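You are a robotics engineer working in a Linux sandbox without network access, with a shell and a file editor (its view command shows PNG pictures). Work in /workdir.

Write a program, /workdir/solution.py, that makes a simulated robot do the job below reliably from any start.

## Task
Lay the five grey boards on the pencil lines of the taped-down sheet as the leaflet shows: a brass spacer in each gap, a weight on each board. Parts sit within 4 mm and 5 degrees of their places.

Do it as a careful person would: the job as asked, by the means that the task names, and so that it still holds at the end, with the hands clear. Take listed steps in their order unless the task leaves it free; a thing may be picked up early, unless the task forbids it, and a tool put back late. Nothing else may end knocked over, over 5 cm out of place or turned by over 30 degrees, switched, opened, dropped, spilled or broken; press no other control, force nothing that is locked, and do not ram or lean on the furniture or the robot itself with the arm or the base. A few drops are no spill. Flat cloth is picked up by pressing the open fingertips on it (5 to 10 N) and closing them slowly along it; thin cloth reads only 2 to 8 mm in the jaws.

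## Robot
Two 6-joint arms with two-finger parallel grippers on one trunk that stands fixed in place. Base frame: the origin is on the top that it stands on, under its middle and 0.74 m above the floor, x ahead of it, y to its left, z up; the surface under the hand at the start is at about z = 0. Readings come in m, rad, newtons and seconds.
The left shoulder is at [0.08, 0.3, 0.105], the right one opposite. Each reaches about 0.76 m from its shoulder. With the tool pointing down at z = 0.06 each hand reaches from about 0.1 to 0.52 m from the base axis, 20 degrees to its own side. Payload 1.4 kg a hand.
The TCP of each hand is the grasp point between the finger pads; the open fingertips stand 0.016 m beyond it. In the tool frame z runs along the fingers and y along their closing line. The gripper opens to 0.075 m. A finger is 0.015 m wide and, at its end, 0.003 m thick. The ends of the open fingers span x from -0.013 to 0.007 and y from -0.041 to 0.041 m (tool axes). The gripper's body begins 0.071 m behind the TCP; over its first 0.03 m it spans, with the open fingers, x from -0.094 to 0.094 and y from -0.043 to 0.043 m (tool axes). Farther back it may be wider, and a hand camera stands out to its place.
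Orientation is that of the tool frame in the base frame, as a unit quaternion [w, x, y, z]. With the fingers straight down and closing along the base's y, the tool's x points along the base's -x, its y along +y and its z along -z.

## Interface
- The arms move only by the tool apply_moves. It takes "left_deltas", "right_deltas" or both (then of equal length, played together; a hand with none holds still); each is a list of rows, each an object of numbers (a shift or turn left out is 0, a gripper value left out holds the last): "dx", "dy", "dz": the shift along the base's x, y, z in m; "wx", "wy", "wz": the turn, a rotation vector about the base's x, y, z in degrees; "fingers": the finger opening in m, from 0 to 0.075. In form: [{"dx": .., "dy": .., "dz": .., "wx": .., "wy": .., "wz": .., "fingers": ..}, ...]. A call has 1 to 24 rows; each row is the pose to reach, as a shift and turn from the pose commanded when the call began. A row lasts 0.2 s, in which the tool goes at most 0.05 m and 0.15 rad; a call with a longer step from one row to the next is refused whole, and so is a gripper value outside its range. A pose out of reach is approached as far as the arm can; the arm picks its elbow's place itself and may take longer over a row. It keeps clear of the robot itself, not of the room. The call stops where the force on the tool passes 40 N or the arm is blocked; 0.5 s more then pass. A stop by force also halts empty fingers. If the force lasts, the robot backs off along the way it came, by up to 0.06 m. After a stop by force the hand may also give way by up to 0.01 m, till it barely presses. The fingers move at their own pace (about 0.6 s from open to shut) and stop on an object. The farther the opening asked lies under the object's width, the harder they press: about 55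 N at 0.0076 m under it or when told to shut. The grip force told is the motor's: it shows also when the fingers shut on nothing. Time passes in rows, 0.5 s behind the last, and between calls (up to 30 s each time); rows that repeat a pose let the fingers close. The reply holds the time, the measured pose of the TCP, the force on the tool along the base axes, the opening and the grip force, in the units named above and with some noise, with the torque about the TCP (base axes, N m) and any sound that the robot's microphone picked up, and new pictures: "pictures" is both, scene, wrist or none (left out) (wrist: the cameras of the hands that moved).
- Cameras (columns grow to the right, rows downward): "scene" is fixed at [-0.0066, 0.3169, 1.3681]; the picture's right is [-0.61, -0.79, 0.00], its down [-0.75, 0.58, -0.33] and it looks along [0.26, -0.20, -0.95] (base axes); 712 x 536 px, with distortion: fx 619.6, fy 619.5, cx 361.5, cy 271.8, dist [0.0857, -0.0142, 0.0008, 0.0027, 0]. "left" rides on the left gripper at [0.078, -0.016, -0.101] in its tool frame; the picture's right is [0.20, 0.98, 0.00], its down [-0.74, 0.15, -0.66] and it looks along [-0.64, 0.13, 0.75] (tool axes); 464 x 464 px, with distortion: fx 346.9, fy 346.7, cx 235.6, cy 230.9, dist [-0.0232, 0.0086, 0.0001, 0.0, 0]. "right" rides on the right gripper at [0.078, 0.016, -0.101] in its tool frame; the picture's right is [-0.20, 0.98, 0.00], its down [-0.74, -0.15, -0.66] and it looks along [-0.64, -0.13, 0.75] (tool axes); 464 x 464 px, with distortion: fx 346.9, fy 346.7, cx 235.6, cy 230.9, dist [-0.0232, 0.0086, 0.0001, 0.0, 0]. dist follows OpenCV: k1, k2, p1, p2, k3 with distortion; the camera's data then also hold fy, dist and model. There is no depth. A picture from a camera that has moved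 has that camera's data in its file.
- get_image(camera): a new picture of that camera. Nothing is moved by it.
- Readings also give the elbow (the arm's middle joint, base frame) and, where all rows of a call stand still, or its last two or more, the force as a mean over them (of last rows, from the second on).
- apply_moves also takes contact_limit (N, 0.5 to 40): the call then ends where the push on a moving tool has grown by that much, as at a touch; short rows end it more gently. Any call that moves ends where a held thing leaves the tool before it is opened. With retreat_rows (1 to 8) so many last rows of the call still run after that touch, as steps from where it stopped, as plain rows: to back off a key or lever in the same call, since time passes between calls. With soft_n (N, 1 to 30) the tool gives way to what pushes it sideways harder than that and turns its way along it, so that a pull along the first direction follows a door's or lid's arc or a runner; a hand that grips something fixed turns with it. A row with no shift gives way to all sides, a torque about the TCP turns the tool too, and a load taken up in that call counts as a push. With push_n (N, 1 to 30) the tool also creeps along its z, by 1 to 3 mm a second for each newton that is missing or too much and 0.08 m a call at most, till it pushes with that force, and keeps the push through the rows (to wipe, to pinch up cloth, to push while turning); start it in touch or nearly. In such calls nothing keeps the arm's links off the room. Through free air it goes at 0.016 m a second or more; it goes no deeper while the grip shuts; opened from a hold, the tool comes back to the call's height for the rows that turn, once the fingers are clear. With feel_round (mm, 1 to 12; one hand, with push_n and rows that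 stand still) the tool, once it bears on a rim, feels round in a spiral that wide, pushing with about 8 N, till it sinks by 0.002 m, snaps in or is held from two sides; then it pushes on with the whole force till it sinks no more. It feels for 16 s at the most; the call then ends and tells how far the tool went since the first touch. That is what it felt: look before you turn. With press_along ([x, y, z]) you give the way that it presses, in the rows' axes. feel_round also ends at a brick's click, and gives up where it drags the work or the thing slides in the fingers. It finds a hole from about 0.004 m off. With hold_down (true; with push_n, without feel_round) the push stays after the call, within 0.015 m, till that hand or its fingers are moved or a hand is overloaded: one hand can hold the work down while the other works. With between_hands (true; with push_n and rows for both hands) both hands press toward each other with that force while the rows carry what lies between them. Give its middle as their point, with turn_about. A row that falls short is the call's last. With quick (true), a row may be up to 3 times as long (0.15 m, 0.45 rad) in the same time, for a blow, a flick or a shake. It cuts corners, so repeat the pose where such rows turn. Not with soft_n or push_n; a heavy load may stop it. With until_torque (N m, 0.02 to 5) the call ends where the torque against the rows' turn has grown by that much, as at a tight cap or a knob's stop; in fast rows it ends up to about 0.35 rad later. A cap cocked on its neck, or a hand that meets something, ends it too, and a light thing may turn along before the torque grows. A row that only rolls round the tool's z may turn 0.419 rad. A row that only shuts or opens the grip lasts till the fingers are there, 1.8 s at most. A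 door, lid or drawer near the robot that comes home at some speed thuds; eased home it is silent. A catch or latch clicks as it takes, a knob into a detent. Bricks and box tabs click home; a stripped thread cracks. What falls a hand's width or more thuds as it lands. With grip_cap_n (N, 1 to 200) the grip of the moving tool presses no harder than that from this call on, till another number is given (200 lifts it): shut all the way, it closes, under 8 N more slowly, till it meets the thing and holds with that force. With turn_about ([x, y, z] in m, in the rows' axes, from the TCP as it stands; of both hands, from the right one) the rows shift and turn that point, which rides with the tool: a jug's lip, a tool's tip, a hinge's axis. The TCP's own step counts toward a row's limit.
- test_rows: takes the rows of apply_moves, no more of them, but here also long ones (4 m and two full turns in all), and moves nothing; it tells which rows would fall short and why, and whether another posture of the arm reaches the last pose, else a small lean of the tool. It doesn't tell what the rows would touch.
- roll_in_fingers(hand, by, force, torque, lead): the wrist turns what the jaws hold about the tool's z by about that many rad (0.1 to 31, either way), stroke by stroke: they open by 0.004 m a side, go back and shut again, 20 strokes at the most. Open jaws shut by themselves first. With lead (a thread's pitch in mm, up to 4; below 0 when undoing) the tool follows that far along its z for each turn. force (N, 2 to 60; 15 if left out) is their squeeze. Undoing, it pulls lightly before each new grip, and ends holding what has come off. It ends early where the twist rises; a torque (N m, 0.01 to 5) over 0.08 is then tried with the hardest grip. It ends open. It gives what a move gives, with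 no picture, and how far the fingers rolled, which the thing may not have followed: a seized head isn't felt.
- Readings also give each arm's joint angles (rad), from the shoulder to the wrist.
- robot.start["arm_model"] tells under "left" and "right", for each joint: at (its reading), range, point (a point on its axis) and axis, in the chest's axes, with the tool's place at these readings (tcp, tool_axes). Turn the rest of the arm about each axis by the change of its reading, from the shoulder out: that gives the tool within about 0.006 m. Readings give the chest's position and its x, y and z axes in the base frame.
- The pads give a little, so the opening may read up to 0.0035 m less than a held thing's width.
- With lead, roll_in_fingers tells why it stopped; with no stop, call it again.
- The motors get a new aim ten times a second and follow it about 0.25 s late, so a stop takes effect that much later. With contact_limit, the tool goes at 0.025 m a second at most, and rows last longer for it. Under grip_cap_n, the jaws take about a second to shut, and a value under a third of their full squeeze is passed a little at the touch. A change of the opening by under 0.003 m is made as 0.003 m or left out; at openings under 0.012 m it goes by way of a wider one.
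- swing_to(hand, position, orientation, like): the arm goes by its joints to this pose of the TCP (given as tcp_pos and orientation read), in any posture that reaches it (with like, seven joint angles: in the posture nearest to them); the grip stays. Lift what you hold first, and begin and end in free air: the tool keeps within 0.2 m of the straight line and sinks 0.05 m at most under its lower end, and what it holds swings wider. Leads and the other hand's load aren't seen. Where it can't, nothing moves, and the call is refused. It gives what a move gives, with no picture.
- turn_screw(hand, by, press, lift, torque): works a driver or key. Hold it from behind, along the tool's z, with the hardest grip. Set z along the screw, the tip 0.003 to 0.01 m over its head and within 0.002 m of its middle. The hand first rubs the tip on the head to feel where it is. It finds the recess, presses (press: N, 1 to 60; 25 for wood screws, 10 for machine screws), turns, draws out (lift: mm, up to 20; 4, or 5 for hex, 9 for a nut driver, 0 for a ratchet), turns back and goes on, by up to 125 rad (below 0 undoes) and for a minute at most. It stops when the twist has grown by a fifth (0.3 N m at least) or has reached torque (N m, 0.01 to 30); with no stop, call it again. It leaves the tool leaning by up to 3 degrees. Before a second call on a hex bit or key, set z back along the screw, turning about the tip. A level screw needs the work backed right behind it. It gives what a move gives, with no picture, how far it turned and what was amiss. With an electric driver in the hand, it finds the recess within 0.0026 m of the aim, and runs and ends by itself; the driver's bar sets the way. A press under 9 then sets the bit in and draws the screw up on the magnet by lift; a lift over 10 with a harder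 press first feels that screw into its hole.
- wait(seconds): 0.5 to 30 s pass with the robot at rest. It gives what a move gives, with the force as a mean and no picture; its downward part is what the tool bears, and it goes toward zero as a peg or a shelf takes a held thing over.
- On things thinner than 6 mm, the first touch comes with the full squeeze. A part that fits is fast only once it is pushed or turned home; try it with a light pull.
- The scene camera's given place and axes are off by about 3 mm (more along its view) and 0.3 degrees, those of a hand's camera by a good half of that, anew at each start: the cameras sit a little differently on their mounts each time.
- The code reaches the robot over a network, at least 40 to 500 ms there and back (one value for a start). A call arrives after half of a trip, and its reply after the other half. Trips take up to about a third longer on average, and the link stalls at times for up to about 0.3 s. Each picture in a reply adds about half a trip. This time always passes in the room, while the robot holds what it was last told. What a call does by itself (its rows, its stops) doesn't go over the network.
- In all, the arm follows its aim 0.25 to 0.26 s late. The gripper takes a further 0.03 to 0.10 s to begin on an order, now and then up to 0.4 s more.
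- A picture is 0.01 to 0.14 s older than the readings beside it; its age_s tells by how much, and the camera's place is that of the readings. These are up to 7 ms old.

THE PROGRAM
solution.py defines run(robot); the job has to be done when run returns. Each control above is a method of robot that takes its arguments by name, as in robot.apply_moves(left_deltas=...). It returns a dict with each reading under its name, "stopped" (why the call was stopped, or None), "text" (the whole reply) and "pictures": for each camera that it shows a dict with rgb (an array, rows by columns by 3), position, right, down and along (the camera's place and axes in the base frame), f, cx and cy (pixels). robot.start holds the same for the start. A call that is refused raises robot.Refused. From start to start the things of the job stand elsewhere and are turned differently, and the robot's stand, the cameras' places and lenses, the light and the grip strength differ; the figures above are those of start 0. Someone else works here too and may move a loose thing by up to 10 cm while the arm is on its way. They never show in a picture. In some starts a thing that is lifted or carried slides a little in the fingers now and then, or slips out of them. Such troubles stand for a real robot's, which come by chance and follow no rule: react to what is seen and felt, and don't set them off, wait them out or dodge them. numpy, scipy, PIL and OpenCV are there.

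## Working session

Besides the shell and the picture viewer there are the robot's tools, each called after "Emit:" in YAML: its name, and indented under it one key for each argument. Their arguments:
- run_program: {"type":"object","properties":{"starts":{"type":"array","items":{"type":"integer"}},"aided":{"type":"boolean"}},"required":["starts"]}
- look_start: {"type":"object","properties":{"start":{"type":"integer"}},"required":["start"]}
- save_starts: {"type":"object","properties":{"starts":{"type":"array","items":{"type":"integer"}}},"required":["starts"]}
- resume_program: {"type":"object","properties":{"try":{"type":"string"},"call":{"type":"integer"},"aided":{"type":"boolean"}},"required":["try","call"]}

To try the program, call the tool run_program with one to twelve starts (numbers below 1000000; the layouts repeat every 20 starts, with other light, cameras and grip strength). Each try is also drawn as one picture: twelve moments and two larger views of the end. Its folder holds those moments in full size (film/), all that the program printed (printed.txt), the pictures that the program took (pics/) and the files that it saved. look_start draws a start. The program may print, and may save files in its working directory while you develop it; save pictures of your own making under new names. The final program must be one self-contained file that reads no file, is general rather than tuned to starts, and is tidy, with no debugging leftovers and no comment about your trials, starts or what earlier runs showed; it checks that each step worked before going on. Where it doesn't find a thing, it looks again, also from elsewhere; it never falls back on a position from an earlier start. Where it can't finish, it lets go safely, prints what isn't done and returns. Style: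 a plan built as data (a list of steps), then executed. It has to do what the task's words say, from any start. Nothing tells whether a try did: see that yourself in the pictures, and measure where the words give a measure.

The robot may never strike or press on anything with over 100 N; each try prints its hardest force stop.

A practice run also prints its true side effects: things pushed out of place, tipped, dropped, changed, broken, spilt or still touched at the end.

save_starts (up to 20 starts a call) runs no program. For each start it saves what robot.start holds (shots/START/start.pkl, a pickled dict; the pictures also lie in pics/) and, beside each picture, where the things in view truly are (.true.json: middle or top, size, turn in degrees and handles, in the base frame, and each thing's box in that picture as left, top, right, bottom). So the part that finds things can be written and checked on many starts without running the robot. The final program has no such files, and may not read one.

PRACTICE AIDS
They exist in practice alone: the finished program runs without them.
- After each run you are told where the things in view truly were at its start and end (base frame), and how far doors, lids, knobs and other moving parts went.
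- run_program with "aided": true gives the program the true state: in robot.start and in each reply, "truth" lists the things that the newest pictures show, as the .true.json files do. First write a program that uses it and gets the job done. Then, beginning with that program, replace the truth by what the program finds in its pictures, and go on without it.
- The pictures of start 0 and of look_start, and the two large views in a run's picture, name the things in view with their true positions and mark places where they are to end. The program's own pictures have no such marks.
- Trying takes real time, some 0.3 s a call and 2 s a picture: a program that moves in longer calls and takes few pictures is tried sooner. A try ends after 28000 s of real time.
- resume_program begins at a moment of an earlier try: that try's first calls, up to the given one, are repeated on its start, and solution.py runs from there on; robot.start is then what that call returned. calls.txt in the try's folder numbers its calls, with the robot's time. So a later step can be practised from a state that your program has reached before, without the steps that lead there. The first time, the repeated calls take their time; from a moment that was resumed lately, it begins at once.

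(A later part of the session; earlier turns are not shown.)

View /workdir/v/a.png

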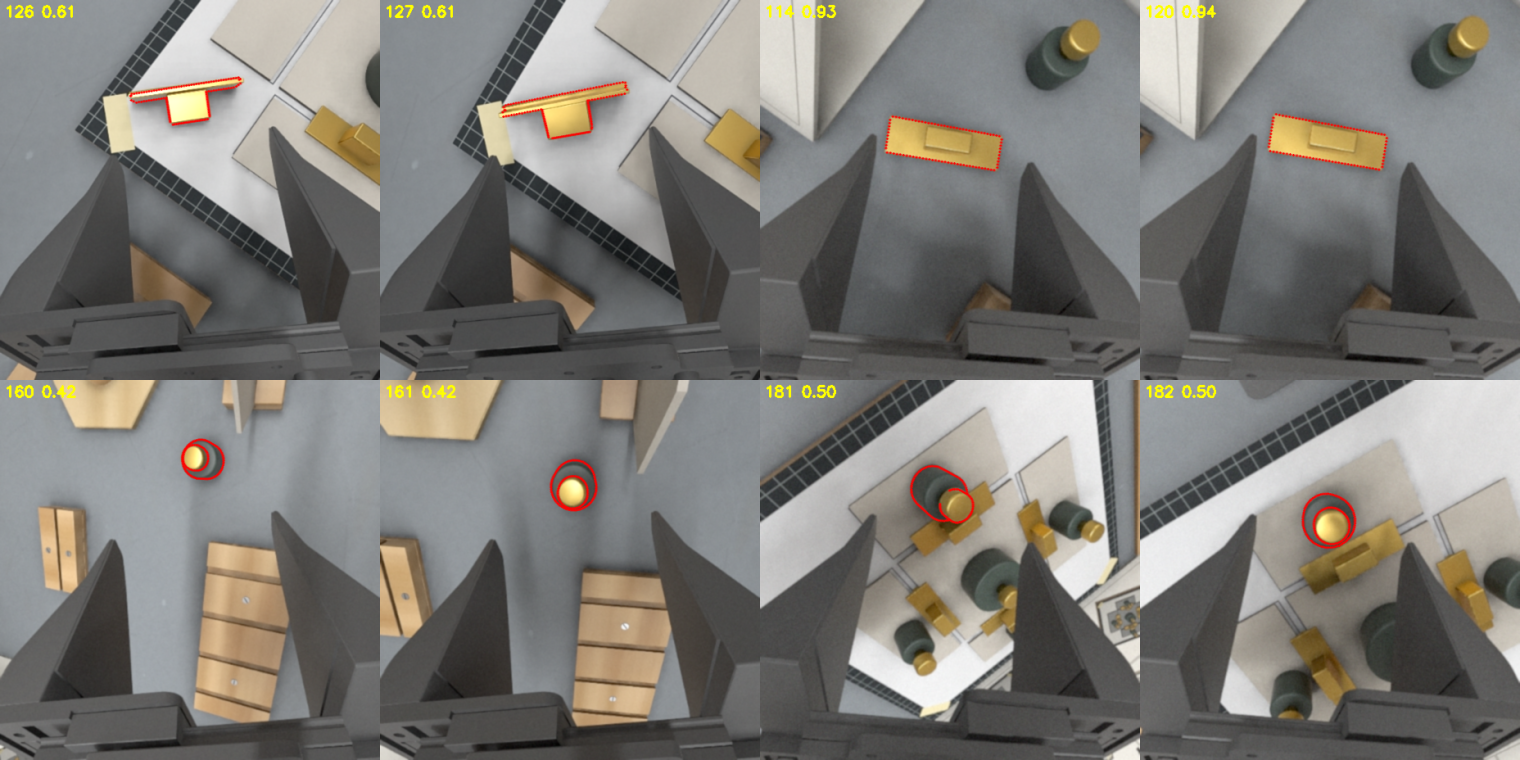

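```bash
cd /workdir && wc -l src/*.py && cat src/p1_geometry.py src/p2_arm.py
```

```text
  110 src/p1_geometry.py
  273 src/p2_arm.py
  220 src/p3_room.py
  255 src/p4_view.py
  338 src/p5_things.py
  185 src/p6_look.py
  197 src/p7_plan.py
  214 src/p8_handle.py
  297 src/p9_job.py
 2089 total
"""Lay out the five boards of a box on the pencil lines, with spacers and weights.

The arms are first calibrated on the pencil lines, the table is surveyed with the hand
cameras, and then the leaflet's steps (see PLAN) are done and checked one by one.
All lengths are in metres and all poses are 4 x 4 matrices in the table's frame.
"""
import copy
import itertools
from collections import Counter
from contextlib import suppress
from dataclasses import dataclass
from functools import cached_property

import cv2
import numpy as np
from scipy import ndimage
from scipy.spatial import KDTree
from scipy.spatial.transform import Rotation

X, Y, Z = np.eye(3)
DEG, MM = np.pi / 180, 1e-3
DOWN = np.diag([-1.0, 1.0, -1.0])


class Trouble(Exception):
    """Something did not work as it was meant to."""


class NoWay(Trouble):
    """A move was not begun, as it would touch something."""


# ---------------------------------------------------------------- poses

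def turn(vector):
    """Rotation matrices of rotation vectors."""
    vector = np.array(vector, float)
    return Rotation.from_rotvec(vector.reshape(-1, 3)).as_matrix().reshape(vector.shape + (3,))


def about(axis, angle):
    return turn(np.multiply.outer(angle, axis))


def pose(rotation=np.eye(3), place=(0, 0, 0)):
    place = np.asarray(place, float)
    result = np.zeros(np.broadcast_shapes(rotation.shape[:-2], place.shape[:-1]) + (4, 4))
    result[..., :3, :3], result[..., :3, 3], result[..., 3, 3] = rotation, place, 1
    return result


def shift(*place):
    return pose(place=place[0] if len(place) == 1 else place)


def inverse(frame):
    return np.linalg.inv(frame)


def carried(frame, points):
    """Points given in a frame, in the axes that the frame is given in."""
    return np.asarray(points) @ np.swapaxes(frame[..., :3, :3], -1, -2) + (
        frame[:3, 3] if frame.ndim == 2 else frame[..., None, :3, 3])


def difference(to, start):
    """Turn and shift (six numbers) that lead from one pose to another."""
    rotation = to[..., :3, :3] @ np.swapaxes(start[..., :3, :3], -1, -2)
    vector = Rotation.from_matrix(rotation.reshape(-1, 3, 3)).as_rotvec()
    return np.concatenate([vector.reshape(rotation.shape[:-1]),
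                           to[..., :3, 3] - start[..., :3, 3]], axis=-1)


def nudged(frame, step):
    """The pose after a turn about its own origin and a shift."""
    return pose(turn(step[..., :3]) @ frame[..., :3, :3], frame[..., :3, 3] + step[..., 3:])


def line(start, end, step):
    """Poses that lead straight from one to another, at most a step apart."""
    way = difference(end, start)
    count = int(max(length(way[3:]) / step, length(way[:3]) / (5 * step))) + 1
    return nudged(start, np.outer(np.arange(1, count + 1) / count, way))


def turned(frame, pivot, rotation):
    """The pose after a turn about a point."""
    return shift(pivot) @ pose(rotation) @ shift(-pivot) @ frame


def length(vector):
    return np.linalg.norm(vector, axis=-1)


def unit(vector):
    return vector / (length(vector)[..., None] + 1e-12)


def from_segment(points, start, end):
    """How far points lie from a straight stretch."""
    way = end - start
    share = np.clip(((points - start) * way).sum(-1) / length(way) ** 2, 0, 1)
    return length(points - start - share[..., None] * way)


def grid(*axes):
    """All combinations of the given values, one in a row."""
    return np.stack(np.meshgrid(*axes, indexing="ij"), axis=-1).reshape(-1, len(axes))


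# ---------------------------------------------------------------- the arms

JOINT_LOW = np.array([-2.583, -1.536, 0.3, -1.536, 0.035, -2.059])
JOINT_HIGH = np.array([3.019, 2.059, 3.054, 1.536, 3.107, 2.059])
SHOULDER = np.array([0.02, 0, 0.105])
UPPER_ARM, FOREARM, WRIST_LINK = 0.264, np.array([0.245, 0, 0.06]), 0.074
WRIST_TO_TCP = np.array([0.044, 0, 0.1663])
LINK_MASSES = (1.4, 1.0, 0.45, 0.4, 0.7)
WIDEST = 0.075
HOME = np.array([0, 25, 75, 80, 90, 0]) * DEG  # here the readings tell the true place of the tool

# Ways in which the true arm differs from its readings: usual value and spread.
ARM_ERRORS = {
    "offset": (np.zeros(6), np.array([1, 0.5, 0.5, 2.5, 2, 3.5]) * DEG),
    "flex": (np.array([0, 0.045, 0.11, 0.2, 0.13, 0]) * DEG,
             np.array([0.001, 0.03, 0.04, 0.1, 0.1, 0.1]) * DEG),
    "play": (np.array([0, 0.18, 0, 0.03, 0.1, 0.04]) * DEG,
             np.array([0.001, 0.1, 0.05, 0.06, 0.06, 0.05]) * DEG),
    "lag": (np.array([-0.07, 0, -0.01, -0.02, 0, -0.035]) * DEG, np.full(6, 0.03 * DEG)),
    "stand": (np.array([-0.1 * DEG, -0.7 * DEG, 0, 0, 0, 0]),
              np.array([0.3 * DEG, 0.45 * DEG, 0.01 * DEG, 7 * MM, 7 * MM, 3 * MM])),
    "mount": (np.zeros(6), np.array([0.18 * DEG] * 3 + [1.5 * MM, 1.5 * MM, 2.2 * MM])),
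}
USUAL_ERRORS, ERROR_SPREAD = (np.array(column) for column in zip(*ARM_ERRORS.values()))
SIGHTING_NOISE = np.array([0.12 * DEG] * 3 + [0.45 * MM] * 3)
# How far (rad) a joint's aim leads before the joint breaks loose, and its N m per rad.
STICTION = np.array([3, 7, 6, 4.5, 5, 7]) * 1e-3
STIFFNESS = np.array([80, 80, 80, 40, 10, 10])


def forward(side, joints):
    """Tool pose, joint places and joint axes of an arm, reckoned from its foot."""
    swing = about(Z, -side * joints[..., 0])
    pitches = np.cumsum(joints[..., 1:4] - [0, np.pi / 2, np.pi / 2], axis=-1)
    upper, fore, link = (swing @ about(Y, pitches[..., i]) for i in range(3))
    shoulder = swing @ SHOULDER
    elbow = shoulder + UPPER_ARM * upper[..., 2]
    knuckle = elbow + fore @ FOREARM
    wrist = knuckle - WRIST_LINK * link[..., 2]
    hand = (link @ about(X, side * (joints[..., 4] - np.pi / 2))
            @ about(Z, side * joints[..., 5]) @ DOWN)
    places = np.stack([shoulder, shoulder, elbow, knuckle, wrist, wrist], axis=-2)
    axes = np.stack([-side * swing[..., 2], swing[..., 1], swing[..., 1], swing[..., 1],
                     side * link[..., 0], -side * hand[..., 2]], axis=-2)
    return pose(hand, wrist + hand @ WRIST_TO_TCP), places, axes


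def backward(side, tool):
    """Joint angles for tool poses, and how much stretch of the arm they leave."""
    wrist = tool[..., :3, 3] - tool[..., :3, :3] @ WRIST_TO_TCP - SHOULDER[2] * Z
    bearing = np.arctan2(wrist[..., 1], wrist[..., 0])
    hand = about(Z, -bearing) @ tool[..., :3, :3] @ DOWN
    pitch = np.arctan2(hand[..., 0, 2], hand[..., 2, 2])
    out = length(wrist[..., :2]) - SHOULDER[0] + WRIST_LINK * np.sin(pitch)
    up = wrist[..., 2] + WRIST_LINK * np.cos(pitch)
    span, a, b = np.hypot(out, up), UPPER_ARM, length(FOREARM)
    shoulder = np.arctan2(out, up) - np.arccos(
        np.clip((a * a + span * span - b * b) / (2 * a * span), -1, 1))
    elbow = np.arctan2(FOREARM[2], FOREARM[0]) + np.arccos(
        np.clip((span * span - a * a - b * b) / (2 * a * b), -1, 1))
    joints = np.stack([-side * bearing, shoulder, elbow, pitch + np.pi - shoulder - elbow,
                       np.pi / 2 - side * np.arcsin(np.clip(hand[..., 1, 2], -1, 1)),
                       side * np.arctan2(hand[..., 1, 0], hand[..., 1, 1])], axis=-1)
    return joints, a + b - span


def bent(side, joints, bend):
    """The joints after a change, of 0.15 rad at most, that moves the tool as `bend` would."""
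    target, change = bend @ forward(side, joints)[0], 0
    for _ in range(3):
        tool, places, axes = forward(side, joints + change)
        slopes = np.concatenate([axes, np.cross(axes, tool[..., None, :3, 3] - places)], axis=-1)
        normal = slopes @ np.swapaxes(slopes, -1, -2) + 1e-4 * np.eye(6)
        change += np.linalg.solve(normal, slopes @ difference(target, tool)[..., None])[..., 0]
        change *= 0.15 / np.maximum(np.abs(change).max(-1, keepdims=True), 0.15)
    return joints + change


def gravity_torques(side, joints, load):
    tool, places, axes = forward(side, joints)
    middles = [(places[..., i, :] + places[..., i + 1, :]) / 2 for i in (1, 2, 3)]
    middles += [places[..., 4, :], places[..., 5, :] + tool[..., :3, :3] @ [0.012, 0, 0.07],
                tool[..., :3, 3]]
    torques = np.zeros(joints.shape)
    for last, (mass, middle) in enumerate(zip(LINK_MASSES + (load,), middles), start=2):
        moment = np.cross(middle[..., None, :] - places, -9.81 * mass * Z)
        torques[..., :last] += (moment * axes).sum(-1)[..., :last]
    return torques


def camera_pose(picture):
    axes = np.array([picture["right"], picture["down"], picture["along"]]).T
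    return pose(Rotation.from_matrix(axes).as_matrix(), picture["position"])


class Arm:
    """One arm. It takes and gives true poses, and makes up for the friction in its joints."""

    def __init__(self, robot, name):
        self.robot, self.name = robot, name
        self.side = 1 if name == "left" else -1
        self.foot = shift(0.06, 0.3 * self.side, 0)
        self.errors, self.sightings = USUAL_ERRORS.copy(), []
        self.doubt = np.diag(ERROR_SPREAD.ravel() ** 2)
        self.trim = np.zeros(6)
        self.holding = self.held = None  # a thing, and its pose in the tool frame
        self.white = self.sight = None  # the paper's colour, and the camera's field, in its pictures
        self.read(robot.start)
        self.nominal_mount = (inverse(self.foot @ forward(self.side, self.joints)[0])
                              @ camera_pose(robot.start["pictures"][name]))

    def read(self, reply, aim=None):
        w, x, y, z = reply[self.name + "_orientation"]
        tool = pose(Rotation.from_quat([x, y, z, w]).as_matrix(), reply[self.name + "_tcp_pos"])
        self.aim, self.width = aim, reply[self.name + "_width"]
        self.note(tool)

    def note(self, reading):
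        """Take in the tool's pose as the motors tell it."""
        self.joints = backward(self.side, inverse(self.foot) @ reading)[0]
        self.aim = self.joints if self.aim is None else self.aim
        self.tool = self.tool_at(self.joints, self.aim - self.joints)
        if self.holding:
            self.holding.pose = self.tool @ self.held

    @property
    def load(self):
        return self.holding.kind.mass if self.holding else 0.0

    # From readings to true poses and back.

    def true_joints(self, joints, push, errors):
        """Where the joints truly stand at some readings; `push` is how far their aims lead."""
        offset, flex, play, lag, stand = errors[:5]

        def slackened(joints, load):
            torques = gravity_torques(self.side, joints, load)
            return joints + offset + flex * torques + play * np.tanh(torques / 0.05)

        lean = pose(turn(stand[:3]))
        back = forward(self.side, HOME)[0] - lean @ forward(self.side, slackened(HOME, 0))[0]
        return bent(self.side, slackened(joints, self.load) + lag * np.tanh(push / 1e-3),
                    shift(back[:3, 3]) @ lean)

    def stand(self, errors):
        return shift(errors[4, 3:]) @ self.foot

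    def tool_at(self, joints, push=0.0, errors=None):
        errors = self.errors if errors is None else errors
        return self.stand(errors) @ forward(self.side, self.true_joints(joints, push, errors))[0]

    def mount(self, errors=None):
        """The camera's pose in the tool frame."""
        return nudged(self.nominal_mount, (self.errors if errors is None else errors)[5])

    def solve(self, tool):
        """Joint readings for true tool poses, and how far (rad) each keeps from a limit."""
        def leeway(joints):
            return np.minimum(joints - JOINT_LOW, JOINT_HIGH - joints).min(-1)

        true, stretch = backward(self.side, inverse(self.stand(self.errors)) @ tool)
        joints = true - self.errors[0]
        near = (stretch > 0) & (leeway(joints) > -0.2)
        for _ in range(4 * near.any()):
            joints[near] += true[near] - self.true_joints(joints[near], 0.0, self.errors)
        return joints, np.minimum(leeway(joints), 8 * stretch)

    def camera_at(self, joints, push, errors):
        return self.tool_at(joints, push, errors) @ self.mount(errors)

    def calibrate(self, camera):
        """Take in that the camera is now seen to have this true pose."""
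        self.sightings.append((self.joints, self.aim - self.joints, camera))
        joints, pushes, cameras = (np.array(column) for column in zip(*self.sightings))
        ahead = shift(0, 0, 0.15)

        def misfit(scaled):
            errors = USUAL_ERRORS + scaled.reshape(-1, 6) * ERROR_SPREAD
            reckoned = self.camera_at(joints, pushes, errors)
            return (difference(reckoned @ ahead, cameras @ ahead) / SIGHTING_NOISE).ravel()

        scaled = ((self.errors - USUAL_ERRORS) / ERROR_SPREAD).ravel()
        ones = np.eye(scaled.size)
        for _ in range(3):
            now = misfit(scaled)
            slopes = np.array([misfit(scaled + 1e-3 * one) - now for one in ones]).T / 1e-3
            weights = 1 / (1 + (now / 3) ** 2) if len(joints) > 5 else np.ones(now.size)
            certainty = slopes.T * weights @ slopes + ones
            scaled = scaled - np.linalg.solve(certainty, slopes.T * weights @ now + scaled)
        self.errors = USUAL_ERRORS + scaled.reshape(-1, 6) * ERROR_SPREAD
        self.doubt = np.linalg.inv(certainty) * np.outer(ERROR_SPREAD, ERROR_SPREAD)
        self.tool = self.tool_at(self.joints, self.aim - self.joints)

    # Moving.

    def send(self, aims, fingers=None, step=0.04, **options):
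        """Command the joints through these aims, in rows that are short enough."""
        rows, last = [], self.aim
        for aim in aims:
            for count in itertools.count(1):
                part = np.linspace(last, aim, count + 1)
                tools = forward(self.side, part)[0]
                steps = difference(tools[1:], tools[:-1])
                if length(steps[:, 3:]).max() < step and length(steps[:, :3]).max() < 0.14:
                    break
            rows += list(part[1:])
            last = aim
        for first in range(0, len(rows), 24):
            part = np.array(rows[first:first + 24])
            steps = difference(forward(self.side, part)[0], forward(self.side, self.aim)[0])
            names = ("wx", "wy", "wz", "dx", "dy", "dz")
            deltas = [dict(zip(names, (row / ([DEG] * 3 + [1] * 3)).tolist())) for row in steps]
            if fingers is not None:
                deltas = [dict(row, fingers=float(fingers)) for row in deltas]
            try:
                reply = self.robot.apply_moves(**{self.name + "_deltas": deltas}, **options)
            except self.robot.Refused as refusal:
                raise Trouble(f"a move of the {self.name} arm was refused ({refusal})") from None
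            stopped = reply["stopped"] or ("out of reach" in reply["text"] and "out of reach")
            self.read(reply, None if stopped else part[-1])
            if stopped:
                raise Trouble(f"the {self.name} arm stopped short ({stopped})")

    def sag(self, joints):
        """How far the joints' aims have to lead to bear the load."""
        torques = gravity_torques(self.side, joints, 0) - gravity_torques(self.side, joints, self.load)
        return torques / STIFFNESS + self.trim

    def follow(self, path, **options):
        """Pass through joint readings; each joint's aim leads by its friction."""
        path = np.array(path)
        leads = STICTION / 2 * np.tanh(np.diff(path, axis=0, prepend=[self.joints]) / 2e-3)
        self.send(path + leads + self.sag(path), **options)

    def postures(self, tools):
        joints, room = self.solve(np.asarray(tools))
        if room.min() < 0.005:
            raise Trouble(f"the {self.name} arm cannot reach there")
        return joints

    def glide(self, tool, step=0.012, **options):
        """Move the tool in a straight line."""
        self.follow(self.postures(line(self.tool, tool, step)), **options)

    def ease(self, tools, shake=1.8, rest=8, **options):
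        """Move through poses while a fading shake keeps the joints from sticking."""
        path = self.postures([*tools, *[tools[-1]] * rest])
        rows = np.arange(len(path))
        sizes = np.interp(rows, [len(path) - rest - 2, len(path) - 2, len(path) - 1], [shake, 0.5, 0])
        shakes = np.outer(sizes * (-1) ** rows, STICTION * [1, 1, 1, -1, 1, 1])
        self.send(path + shakes + self.sag(path), **options)

    def settle(self, tool, within=1.5 * MM, **options):
        """Come to rest at a pose in free air, and learn what the aims need for that."""
        for _ in range(4):
            self.ease(line(self.tool, tool, 0.008), **options)
            miss = length(difference(tool, self.tool)[3:])
            if miss < 0.012:
                self.trim = np.clip(self.trim + 0.6 * (self.postures(tool) - self.joints), -0.03, 0.03)
            if miss < within:
                break
        if miss > within + 4 * MM:
            self.trim = np.zeros(6)
            raise Trouble(f"the {self.name} hand is held up by something")

    def grip(self, fingers, **options):
        self.send([self.aim] * 2, fingers=fingers, **options)

    def relax(self):
        """Stop pressing on whatever the tool touches."""
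        self.send([self.joints + self.trim])
```

```bash
cd /workdir && cat src/p3_room.py src/p7_plan.py
```

```text
# ---------------------------------------------------------------- shapes

@dataclass
class Solid:
    """An upright box or cylinder in a thing's frame; `size` is x, y (or diameter) and height."""
    size: tuple
    bottom: float = 0.0
    round: bool = False
    stuff: str = ""
    bevel: float = 0.0

    @cached_property
    def corners(self):
        x, y, height = self.size
        ring = (about(Z, np.arange(24) * 15 * DEG) @ X * x / 2 if self.round
                else grid([-x / 2, x / 2], [-y / 2, y / 2], [0]))
        return np.vstack([ring + self.bottom * Z, ring + (self.bottom + height) * Z])

    @cached_property
    def kernel(self):
        """The corners of what is left when the surface is taken off as deep as the bevel."""
        return Solid(np.array(self.size) - 2 * self.bevel, self.bottom + self.bevel, self.round).corners

    def distance(self, points):
        beyond = np.abs(points - (self.bottom + self.size[2] / 2) * Z) - np.array(self.size) / 2
        if self.round:
            beyond[..., :2] = (length(points[..., :2]) - self.size[0] / 2)[..., None] - [0, 1]
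        return length(np.maximum(beyond, 0)) + np.minimum(beyond.max(-1), 0)


# Cross-sections of a finger: tool z, inner and outer face (from the pad), back and front edge.
FINGER = np.array([[16, 0, 3.2, -7.5, 6.5], [-13, 0.5, 8.5, -25, 6.5],
                   [-50, 3, 27, -68, 6], [-66, 4, 28, -88, 6]]) * MM
# Balls round the rest of the hand: tool x, y, z and radius.
HAND_BALLS = np.vstack([
    grid([-0.079, -0.056, -0.032, -0.009], np.linspace(-0.035, 0.035, 4), [-0.083], [0.016]),
    grid([-0.044], [0], [-0.115, -0.145, -0.175], [0.036]),
    [[0.02, 0, -0.112, 0.02], [0.05, 0, -0.112, 0.02]],
    grid([0.086], [-0.016, 0.016], [-0.11], [0.022])])


def finger_hulls(width):
    """Corners of convex pieces that make up the two fingers."""
    for sign in (-1, 1):
        sections = [grid([back, front], sign * (width / 2 + np.array([inner, outer])), [z])
                    for z, inner, outer, back, front in FINGER]
        yield from (np.vstack(pair) for pair in zip(sections, sections[1:]))


def hand_balls(width, stations=(16, 7, -3, -13, -25, -37, -50, -66)):
    """Balls (x, y, z, radius) on the hand; the farther from the tips, the more margin."""
    balls = [HAND_BALLS]
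    for z in np.array(stations) * MM:
        inner, outer, back, front = (np.interp(-z, -FINGER[:, 0], c) for c in FINGER.T[1:])
        across = np.linspace(back, front, int((front - back) / 0.016) + 2)
        faces = width / 2 + np.array([inner, outer])
        balls.append(grid(across, np.r_[-faces, faces], [z], [0.04 * (FINGER[0, 0] - z)]))
    return np.vstack(balls)


def balls_on(hulls):
    """Points (x, y, z, 0) on the corners of hulls and midway between them."""
    corners = [hull[::len(hull) // 16 + 1] for hull in hulls]
    points = np.vstack([(hull[:, None] + hull)[np.triu_indices(len(hull))] / 2 for hull in corners])
    cells = np.unique(np.rint(points / 0.012), axis=0, return_index=True)[1]
    return np.c_[points[cells], np.zeros(len(cells))]


# ---------------------------------------------------------------- the room

SHEET_HEIGHT, PAPER, MAT = 0.012, 0.29, 0.32
MAT_BLOCK = Solid((MAT, MAT, 0.1), -0.1)
# The table's edges as seen from the sheet; walls and shelves may stand at the far and left ones.
TABLE_NEAR, TABLE_FAR, TABLE_LEFT = -0.44, 0.375, 0.55
WALL_BLOCK = Solid((2, 2, 2), -1)
STAND_POST = Solid((0.08, 0.08, 1.4), round=True)
ARM_COLUMN = Solid((0.11, 0.11, 0.15), round=True)
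CELL, ROOM_CORNER, ROOM_CELLS = 0.01, np.array([-0.15, -0.75, 0.055]), (105, 151, 30)
LOW_CLUTTER, TALL_CLUTTER = 0.13, 0.3
TOUCH = 1000


class Room:
    """What the arms have to keep clear of: known things, and space not yet seen to be free."""

    def __init__(self, sheet, arms, white=None):
        self.sheet, self.things = sheet, []
        self.white = white  # the paper's colour in the scene camera's pictures
        self.fixed = [(sheet, MAT_BLOCK), (np.eye(4), STAND_POST)]
        self.fixed += [(sheet @ shift(TABLE_FAR + 1, 0, 0), WALL_BLOCK),
                       (sheet @ shift(0, TABLE_LEFT + 1.02, 0), WALL_BLOCK)]
        self.fixed += [(arm.foot, ARM_COLUMN) for arm in arms]
        cells = ROOM_CORNER + CELL * grid(*map(np.arange, ROOM_CELLS))
        beyond = carried(inverse(sheet), cells)[:, 0] > MAT / 2
        low = cells[:, 2] < np.where(beyond, TALL_CLUTTER, LOW_CLUTTER)
        self.full = (low & (self.ground(cells) == 0)).reshape(ROOM_CELLS)

    def ground(self, points):
        """The height of the table or the sheet under points."""
        return SHEET_HEIGHT * (np.abs(carried(inverse(self.sheet), points)[..., :2]).max(-1) < MAT / 2)

    def clear_away(self, free):
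        """Take cells out of the unseen space, and with them all that would float above them."""
        self.full[self.full] = ~free
        self.full = np.logical_and.accumulate(self.full, axis=2)
        self.__dict__.pop("depth", None)

    @property
    def unseen(self):
        return ROOM_CORNER + CELL * np.argwhere(self.full)

    @cached_property
    def depth(self):
        """How deep each cell lies in unseen space (below zero: how far from it)."""
        return CELL * np.where(self.full, ndimage.distance_transform_edt(self.full) - 0.5,
                               0.5 - ndimage.distance_transform_edt(~self.full))

    def clearance(self, points, ignore=None):
        """How far points keep from the table and from all that is known."""
        solids = self.fixed + [(thing.pose, solid) for thing in self.things
                               if thing is not ignore for solid in thing.kind.solids]
        least = points[..., 2].copy()
        low, high = points.min(-2), points.max(-2)
        for frame, solid in solids:
            place = frame[:3, 3]
            near = length(place - np.clip(place, low, high)) < length(solid.size) + 0.06
            away = solid.distance(carried(inverse(frame), points[near]))
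            least[near] = np.minimum(least[near], away)
        return least

    def intrusion(self, points, radii):
        """How far sets of balls reach into unseen space, with a margin."""
        cells = np.moveaxis((points - ROOM_CORNER) / CELL, -1, 0)
        depth = ndimage.map_coordinates(self.depth, cells, order=1, mode="nearest")
        under = np.maximum(ROOM_CORNER[2] - 0.03 - points[..., 2], 0)
        return np.maximum(depth - under + radii + 0.006, 0).max(-1)

    def risk(self, arm, joints, width, load=None, ignore=None, margin=0.02, floor=0.0):
        """A cost for each of some postures; it is over TOUCH where the arm would touch something."""
        balls = hand_balls(width) if load is None else np.vstack([hand_balls(width), load])
        tools, places, _ = forward(arm.side, arm.true_joints(joints, 0.0, arm.errors))
        places = carried(arm.stand(arm.errors), places)
        shoulder, elbow, knuckle = (places[:, None, i] for i in (1, 2, 3))
        points = carried(arm.stand(arm.errors) @ tools, balls[:, :3])
        other_arm = carried(arm.foot, forward(arm.side, rest_posture(arm))[1][1:3]) * [1, -1, 1]
        arms = np.minimum(from_segment(points, shoulder, elbow) - 0.04,
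                          from_segment(points, *other_arm) - 0.06) - balls[:, 3]
        forearm = knuckle + np.linspace(0, 1, 6)[:, None] * (elbow - knuckle)
        arms = np.hstack([arms, from_segment(forearm, *other_arm) - 0.122])
        points, radii = np.hstack([points, forearm]), np.r_[balls[:, 3], [0.04] * 6]
        away = self.clearance(points, ignore) - radii
        tips = np.r_[balls[:, 2] > -0.02, [False] * 6]
        gaps = np.stack([away[:, tips].min(1) / (0.4 * margin), away[:, ~tips].min(1) / margin,
                         arms.min(1) / 0.035])
        lowness = np.maximum(floor - (points[..., 2] - radii).min(1), 0)
        return ((20 * np.clip(1 - gaps, 0, 2) ** 2).sum(0) + TOUCH * (gaps.min(0) < 0)
                + 1000 * (self.intrusion(points, radii) + lowness))


# ---------------------------------------------------------------- ways through the room

TUCKED = np.array([-26, 111, 85, 90, 0]) * DEG  # drawn in like this, an arm swings past the post


def raised(arm, joints, rise):
    """A posture above this one; the tool tilts and draws in as far as reach demands."""
    tool = arm.tool_at(joints)
    out = unit((tool[:3, 3] - arm.foot[:3, 3]) * [1, 1, 0])
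    tilt, back = grid(np.arange(0, 61, 6) * DEG, np.arange(0, 0.16, 0.02)).T
    steps = np.hstack([np.outer(tilt, np.cross(out, Z)), rise * Z - np.outer(back, out)])
    postures, room = arm.solve(nudged(tool, steps))
    return postures[np.argmin(tilt + 8 * back + 100 * (room < 0.05))] if room.max() > 0.05 else joints


def best_way(room, arm, goal, width):
    """The lowest clear path of joint readings to a posture, and its cost."""
    load = balls_on(arm.holding.hulls(inverse(arm.tool))) if arm.holding else None
    ends = np.array([arm.joints, goal])
    heights = arm.tool_at(ends)[:, 2, 3]

    def risk(joints):
        return room.risk(arm, joints, width, load, arm.holding, floor=0.05)

    at_ends, options = risk(ends), []
    for level in (0, 0.085, 0.115, 0.15, 0.2, 0.26, 0.33):
        if level and level <= heights.min():
            continue
        above = [raised(arm, joints, level - height) if level > height else joints
                 for joints, height in zip(ends, heights)]
        for detour in ([], [rest_posture(arm, 20 * DEG)], [[end[0], *TUCKED] for end in ends]):
            corners = np.array([ends[0], above[0], *detour, above[1], goal])
            samples = np.vstack([np.linspace(a, b, int(np.abs(b - a).max() / 0.04) + 2)
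                                 for a, b in zip(corners, corners[1:])])
            risks = risk(samples)
            excused = at_ends * np.exp(-(length(samples[:, None] - ends) / 0.25) ** 4)
            excess = np.maximum(risks - excused.max(1), 0).max()
            steps = length(np.diff(corners, axis=0))
            options.append((excess + risks.mean() + 10 * level + 5 * len(detour), corners[1:][steps > 0]))
            if excess < 5:
                break
        if options[-1][0] < 10 * level + 1:
            break
    return min(options, key=lambda option: option[0])


def travel(room, arm, goal, fingers=None):
    cost, path = best_way(room, arm, goal, max(arm.width, fingers or 0))
    if cost > 0.9 * TOUCH:
        raise NoWay(f"the {arm.name} arm has no clear way")
    if len(path):
        arm.trim = arm.trim / 2
        arm.follow(path, fingers=fingers)


def rest_posture(arm, bearing=75 * DEG):
    """The arm drawn in, with the hand high and turned out to its own side."""
    outward = about(Z, bearing * arm.side)
    return backward(arm.side, pose(outward @ about(Y, -25 * DEG) @ DOWN, outward @ [0.2, 0, 0.23]))[0]


# ---------------------------------------------------------------- choosing how to move a thing

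APPROACH, LIFT, RELAY_COST = 0.028, 0.022, 12
TIP_HALF_WIDTH = 7.2 * MM


@dataclass(eq=False)
class Grip:
    """A tool pose in a thing's frame, the width between the pads and the opening to come with."""
    tool: np.ndarray
    width: float
    opening: float
    cost: float


def from_above(point, lowest, yaw, pitch):
    """A tool pose aimed at a point, with the fingertips reaching down to a given height."""
    rotation = about(Z, yaw * DEG) @ about(Y, -pitch * DEG) @ DOWN
    tips = grid(FINGER[0, 3:], [0], FINGER[0, :1]) @ rotation[2]
    return pose(rotation, point + rotation[:, 2] * (lowest - point[2] - tips.min()) / rotation[2, 2])


def side_grips(kind, point, width, lowest):
    """Grips for a thing that lies on its side."""
    rest = kind.rests[-1]
    return [Grip(inverse(rest) @ from_above(carried(rest, point), lowest, yaw, pitch), width,
                 min(width + 0.022, WIDEST), 6 + (pitch / 25) ** 2)
            for yaw in (-90, 90) for pitch in range(-45, 46, 15)]


def weight_grips(kind):
    by_knob = [Grip(from_above(0.04 * Z, 0.03, 0, pitch), 0.018, 0.04, (pitch / 25) ** 2)
               for pitch in (-45, -30, -15, 0, 10, 20, 30, 38, 45, 50, 55, 60)]
    return by_knob + side_grips(kind, 0.016 * Z, kind.solids[0].size[0], 0.006)


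def spacer_grips():
    ways = [(0, 0.012, 0.04, 0), (0, 0.012, 0.028, 3), (90, 0.026, 0.048, 6)]
    lowest = {pitch: np.interp(pitch, [35, 52], [0.008, 0.013])
              for pitch in (-40, -28, -18, -9, 0, 9, 18, 28, 36, 43, 48, 52)}
    square = [Grip(from_above(0.018 * Z, low, yaw, pitch), width, opening, cost + (pitch / 25) ** 2)
              for yaw, width, opening, cost in ways for pitch, low in lowest.items()]
    askew = [Grip(from_above(0.018 * Z, lowest[pitch], yaw, pitch), 0.02, 0.048,
                  20 + 20 * abs(np.sin(2 * yaw * DEG)))
             for yaw in (-75, -60, -45, -30, -15, 15, 30, 45, 60, 75) for pitch in (43, 48, 52)]
    return square + askew + side_grips(SPACER, 0.0175 * Z, 0.026, 0.002)


def edge_grips():
    return [Grip(from_above(along * X, -0.005, 0, pitch), WALL_HEIGHT, 0.066,
                 (pitch / 15) ** 2 + (along / 0.015) ** 2)
            for along in (-0.03, -0.015, 0, 0.015, 0.03) for pitch in range(-30, 41, 10)]


def face_grips():
    return [Grip(pose(about(Z, lean * DEG) @ about(X, (90 + askew) * DEG), [along, FLOOR_SIZE[1] / 2 - 0.003, 0]),
                 BOARD, 0.04, (lean / 25) ** 2 + (along / 0.02) ** 2 + askew ** 2 / 4)
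            for along in np.linspace(-0.048, 0.048, 5) for lean in range(-50, 51, 10) for askew in (-7, -4, 0, 4, 7)]


def pushing_grips(kind, outward):
    """Both fingertips on the ground, touching the edge of a flat board that faces some way.

    They stand nearly upright, for slanting fingers would ride up on the board.
    """
    half, span = np.abs([outward, np.cross(outward, Z)]) @ kind.solids[0].size * [0.5, 1]
    opening, grips = min(span - 0.014, WIDEST), []
    for flip, pitch in ((0, 0), (0, 7), (0, 14), (0, 20), (180, 0), (180, 4)):
        tool = from_above(0 * X, -BOARD / 2, np.arctan2(outward[1], outward[0]) / DEG + flip, pitch)
        tip = carried(tool, FINGER[0, 0] * Z)
        grips.append(Grip(shift((half + TIP_HALF_WIDTH - tip @ outward) * outward) @ tool,
                          opening, opening, (pitch / 12) ** 2 + flip / 60))
    return grips


def fitting(kind, grips):
    """The grips in which the open hand is clear of the thing itself."""
    def away(grip):
        points = carried(grip.tool, hand_balls(grip.opening, np.arange(16, -66, -1))[:, :3])
        return min(solid.distance(points).min() for solid in kind.solids)

    return [grip for grip in grips if away(grip) > 0.002]


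GRIPS = {kind: fitting(kind, grips) for kind, grips in [
    (LARGE_WEIGHT, weight_grips(LARGE_WEIGHT)), (SMALL_WEIGHT, weight_grips(SMALL_WEIGHT)),
    (SPACER, spacer_grips()), (LONG_WALL, edge_grips()), (SHORT_WALL, edge_grips()), (FLOOR, face_grips())]}


def access(room, arm, tools, openings, thing):
    """What it costs an arm to come in to tool poses and to rise from them."""
    low = (thing.kind.stuff == "card") & (tools[..., 2, 3] < 0.08)
    tools = shift(np.multiply.outer(0.008 * low, Z)) @ tools
    inner, outer, upper = (arm.solve(frames) for frames in
                           (tools, tools @ shift(0, 0, -0.018), shift(0, 0, LIFT) @ tools))
    slack = np.min([inner[1], outer[1], upper[1]], axis=0)
    costs, openings = np.full(slack.shape, np.inf), np.broadcast_to(openings, slack.shape)
    for opening in np.unique(openings[slack > 0.015]):
        chosen = (slack > 0.015) & (openings == opening)
        risks = [room.risk(arm, joints[chosen], opening, ignore=thing) for joints, _ in (inner, outer)]
        costs[chosen] = np.maximum(*risks) + 0.3 / slack[chosen]
    return np.where(costs < TOUCH, costs, np.inf)


def grip_costs(room, arm, thing, frames, grips, letting_go=False):
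    """For each pose of a thing and each grip, the least cost and the tool pose that has it."""
    tools = (np.asarray(frames)[:, None] @ thing.kind.symmetries)[:, :, None] @ [g.tool for g in grips]
    if letting_go:
        costs = access(room, arm, tools, [release_opening(thing.kind, g.width) for g in grips], thing)
    else:
        costs = access(room, arm, tools, [g.opening for g in grips], thing)
        costs += [g.cost for g in grips]
    best = costs.argmin(1)[:, None]
    return costs.min(1), np.take_along_axis(tools, best[..., None, None], 1)[:, 0]


def release_opening(kind, width):
    return min(width + (0.005 if kind.stuff == "card" else 0.01), WIDEST)


def set_downs(kind, goal, exact=True):
    """Poses in which a thing may be let go so that it comes to lie at a goal, with their costs.

    The floor board is set on one edge; what is only parked may rock upright by itself.
    """
    if kind is FLOOR:
        rims = [goal[:3, :3] @ (way * [*FLOOR_SIZE, 0]) / 2 for way in (X, Y, -X, -Y)]
        tilts = [(rim, angle) for rim in rims for angle in (24, 30)]
    elif kind is SPACER and not exact and goal[2, 2] > 0.9:
        tilts = [(goal[:3, 1] * sign * 0.006, angle) for sign, angle in ((1, 0), (1, 25), (-1, 25))]
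    else:
        return goal[None], np.zeros(1)
    frames = [turned(goal, goal[:3, 3] + rim, about(unit(np.cross(Z, rim)), angle * DEG)) for rim, angle in tilts]
    return np.array(frames), np.array([angle / 4 for _, angle in tilts])


def drop_costs(room, arm, thing, goal, grips, exact=True):
    frames, extra = set_downs(thing.kind, goal, exact)
    return (grip_costs(room, arm, thing, frames, grips, True)[0] + extra[:, None]).min(0)


def relay_spots(room, thing, lying):
    """Free places on the corners of the sheet, where a thing can be parked and taken anew."""
    yaws = range(0, 360, 45) if lying else range(0, 180, 30 if thing.kind is SPACER else 180)
    spots = pose(place=grid([-0.108, 0.108], [-0.105, 0.105], [0]))[:, None] @ pose(about(Z, np.array(yaws) * DEG))
    others = [other.middle for other in room.things if other is not thing and not other.laid]
    return [spot @ thing.kind.rests[-lying] for spot in room.sheet @ spots.reshape(-1, 4, 4)
            if all(length(middle - spot[:3, 3]) > 0.075 for middle in others)]


@dataclass
class Move:
    """Which arm takes which thing how, and where it puts it; `final` unless it is only parked."""
    cost: float
    arm: Arm
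    thing: Thing
    grip: Grip
    tool: np.ndarray
    goal: np.ndarray
    final: bool


def best_move(room, arms, things, goal, whim):
    """The easiest way to bring one of some like things to a goal, or nearer to it.

    `whim(count)` gives small chance costs, so that what went wrong is not tried again and again.
    """
    model, moves = things[0], []
    grips = GRIPS[model.kind]
    picks = {(arm, thing): grip_costs(room, arm, thing, [thing.pose], grips) for arm in arms for thing in things}
    to_go = {arm: np.full(len(grips), np.inf) for arm in arms}

    def offer(target, further):
        for arm in arms:
            drops = drop_costs(room, arm, model, target, grips, target is goal) + further
            to_go[arm] = np.minimum(to_go[arm], drops)
            for thing in things:
                costs, tools = picks[arm, thing]
                total = costs[0] + drops + whim(len(grips))
                best = total.argmin()
                moves.append(Move(total[best], arm, thing, grips[best], tools[0, best], target, target is goal))

    offer(goal, 0)
    ideal = min(costs.min() for costs, _ in picks.values()) + min(costs.min() for costs in to_go.values())
    for lying, bearable in ((0, ideal + RELAY_COST), (1, 80)):
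        if model.kind.stuff != "card" and min(move.cost for move in moves) > bearable and ideal < np.inf:
            spots = relay_spots(room, model, lying)
            onward = [(grip_costs(room, arm, model, spots, grips)[0] + to_go[arm]).min(1) for arm in arms]
            onward = np.min(onward, axis=0) + RELAY_COST
            for index in np.argsort(onward)[:np.isfinite(onward).sum()]:
                offer(spots[index], onward[index])
    move = min(moves, key=lambda move: move.cost)
    if move.cost == np.inf:
        raise Trouble(f"no way was found to move a {model.kind.name}")
    return move
```

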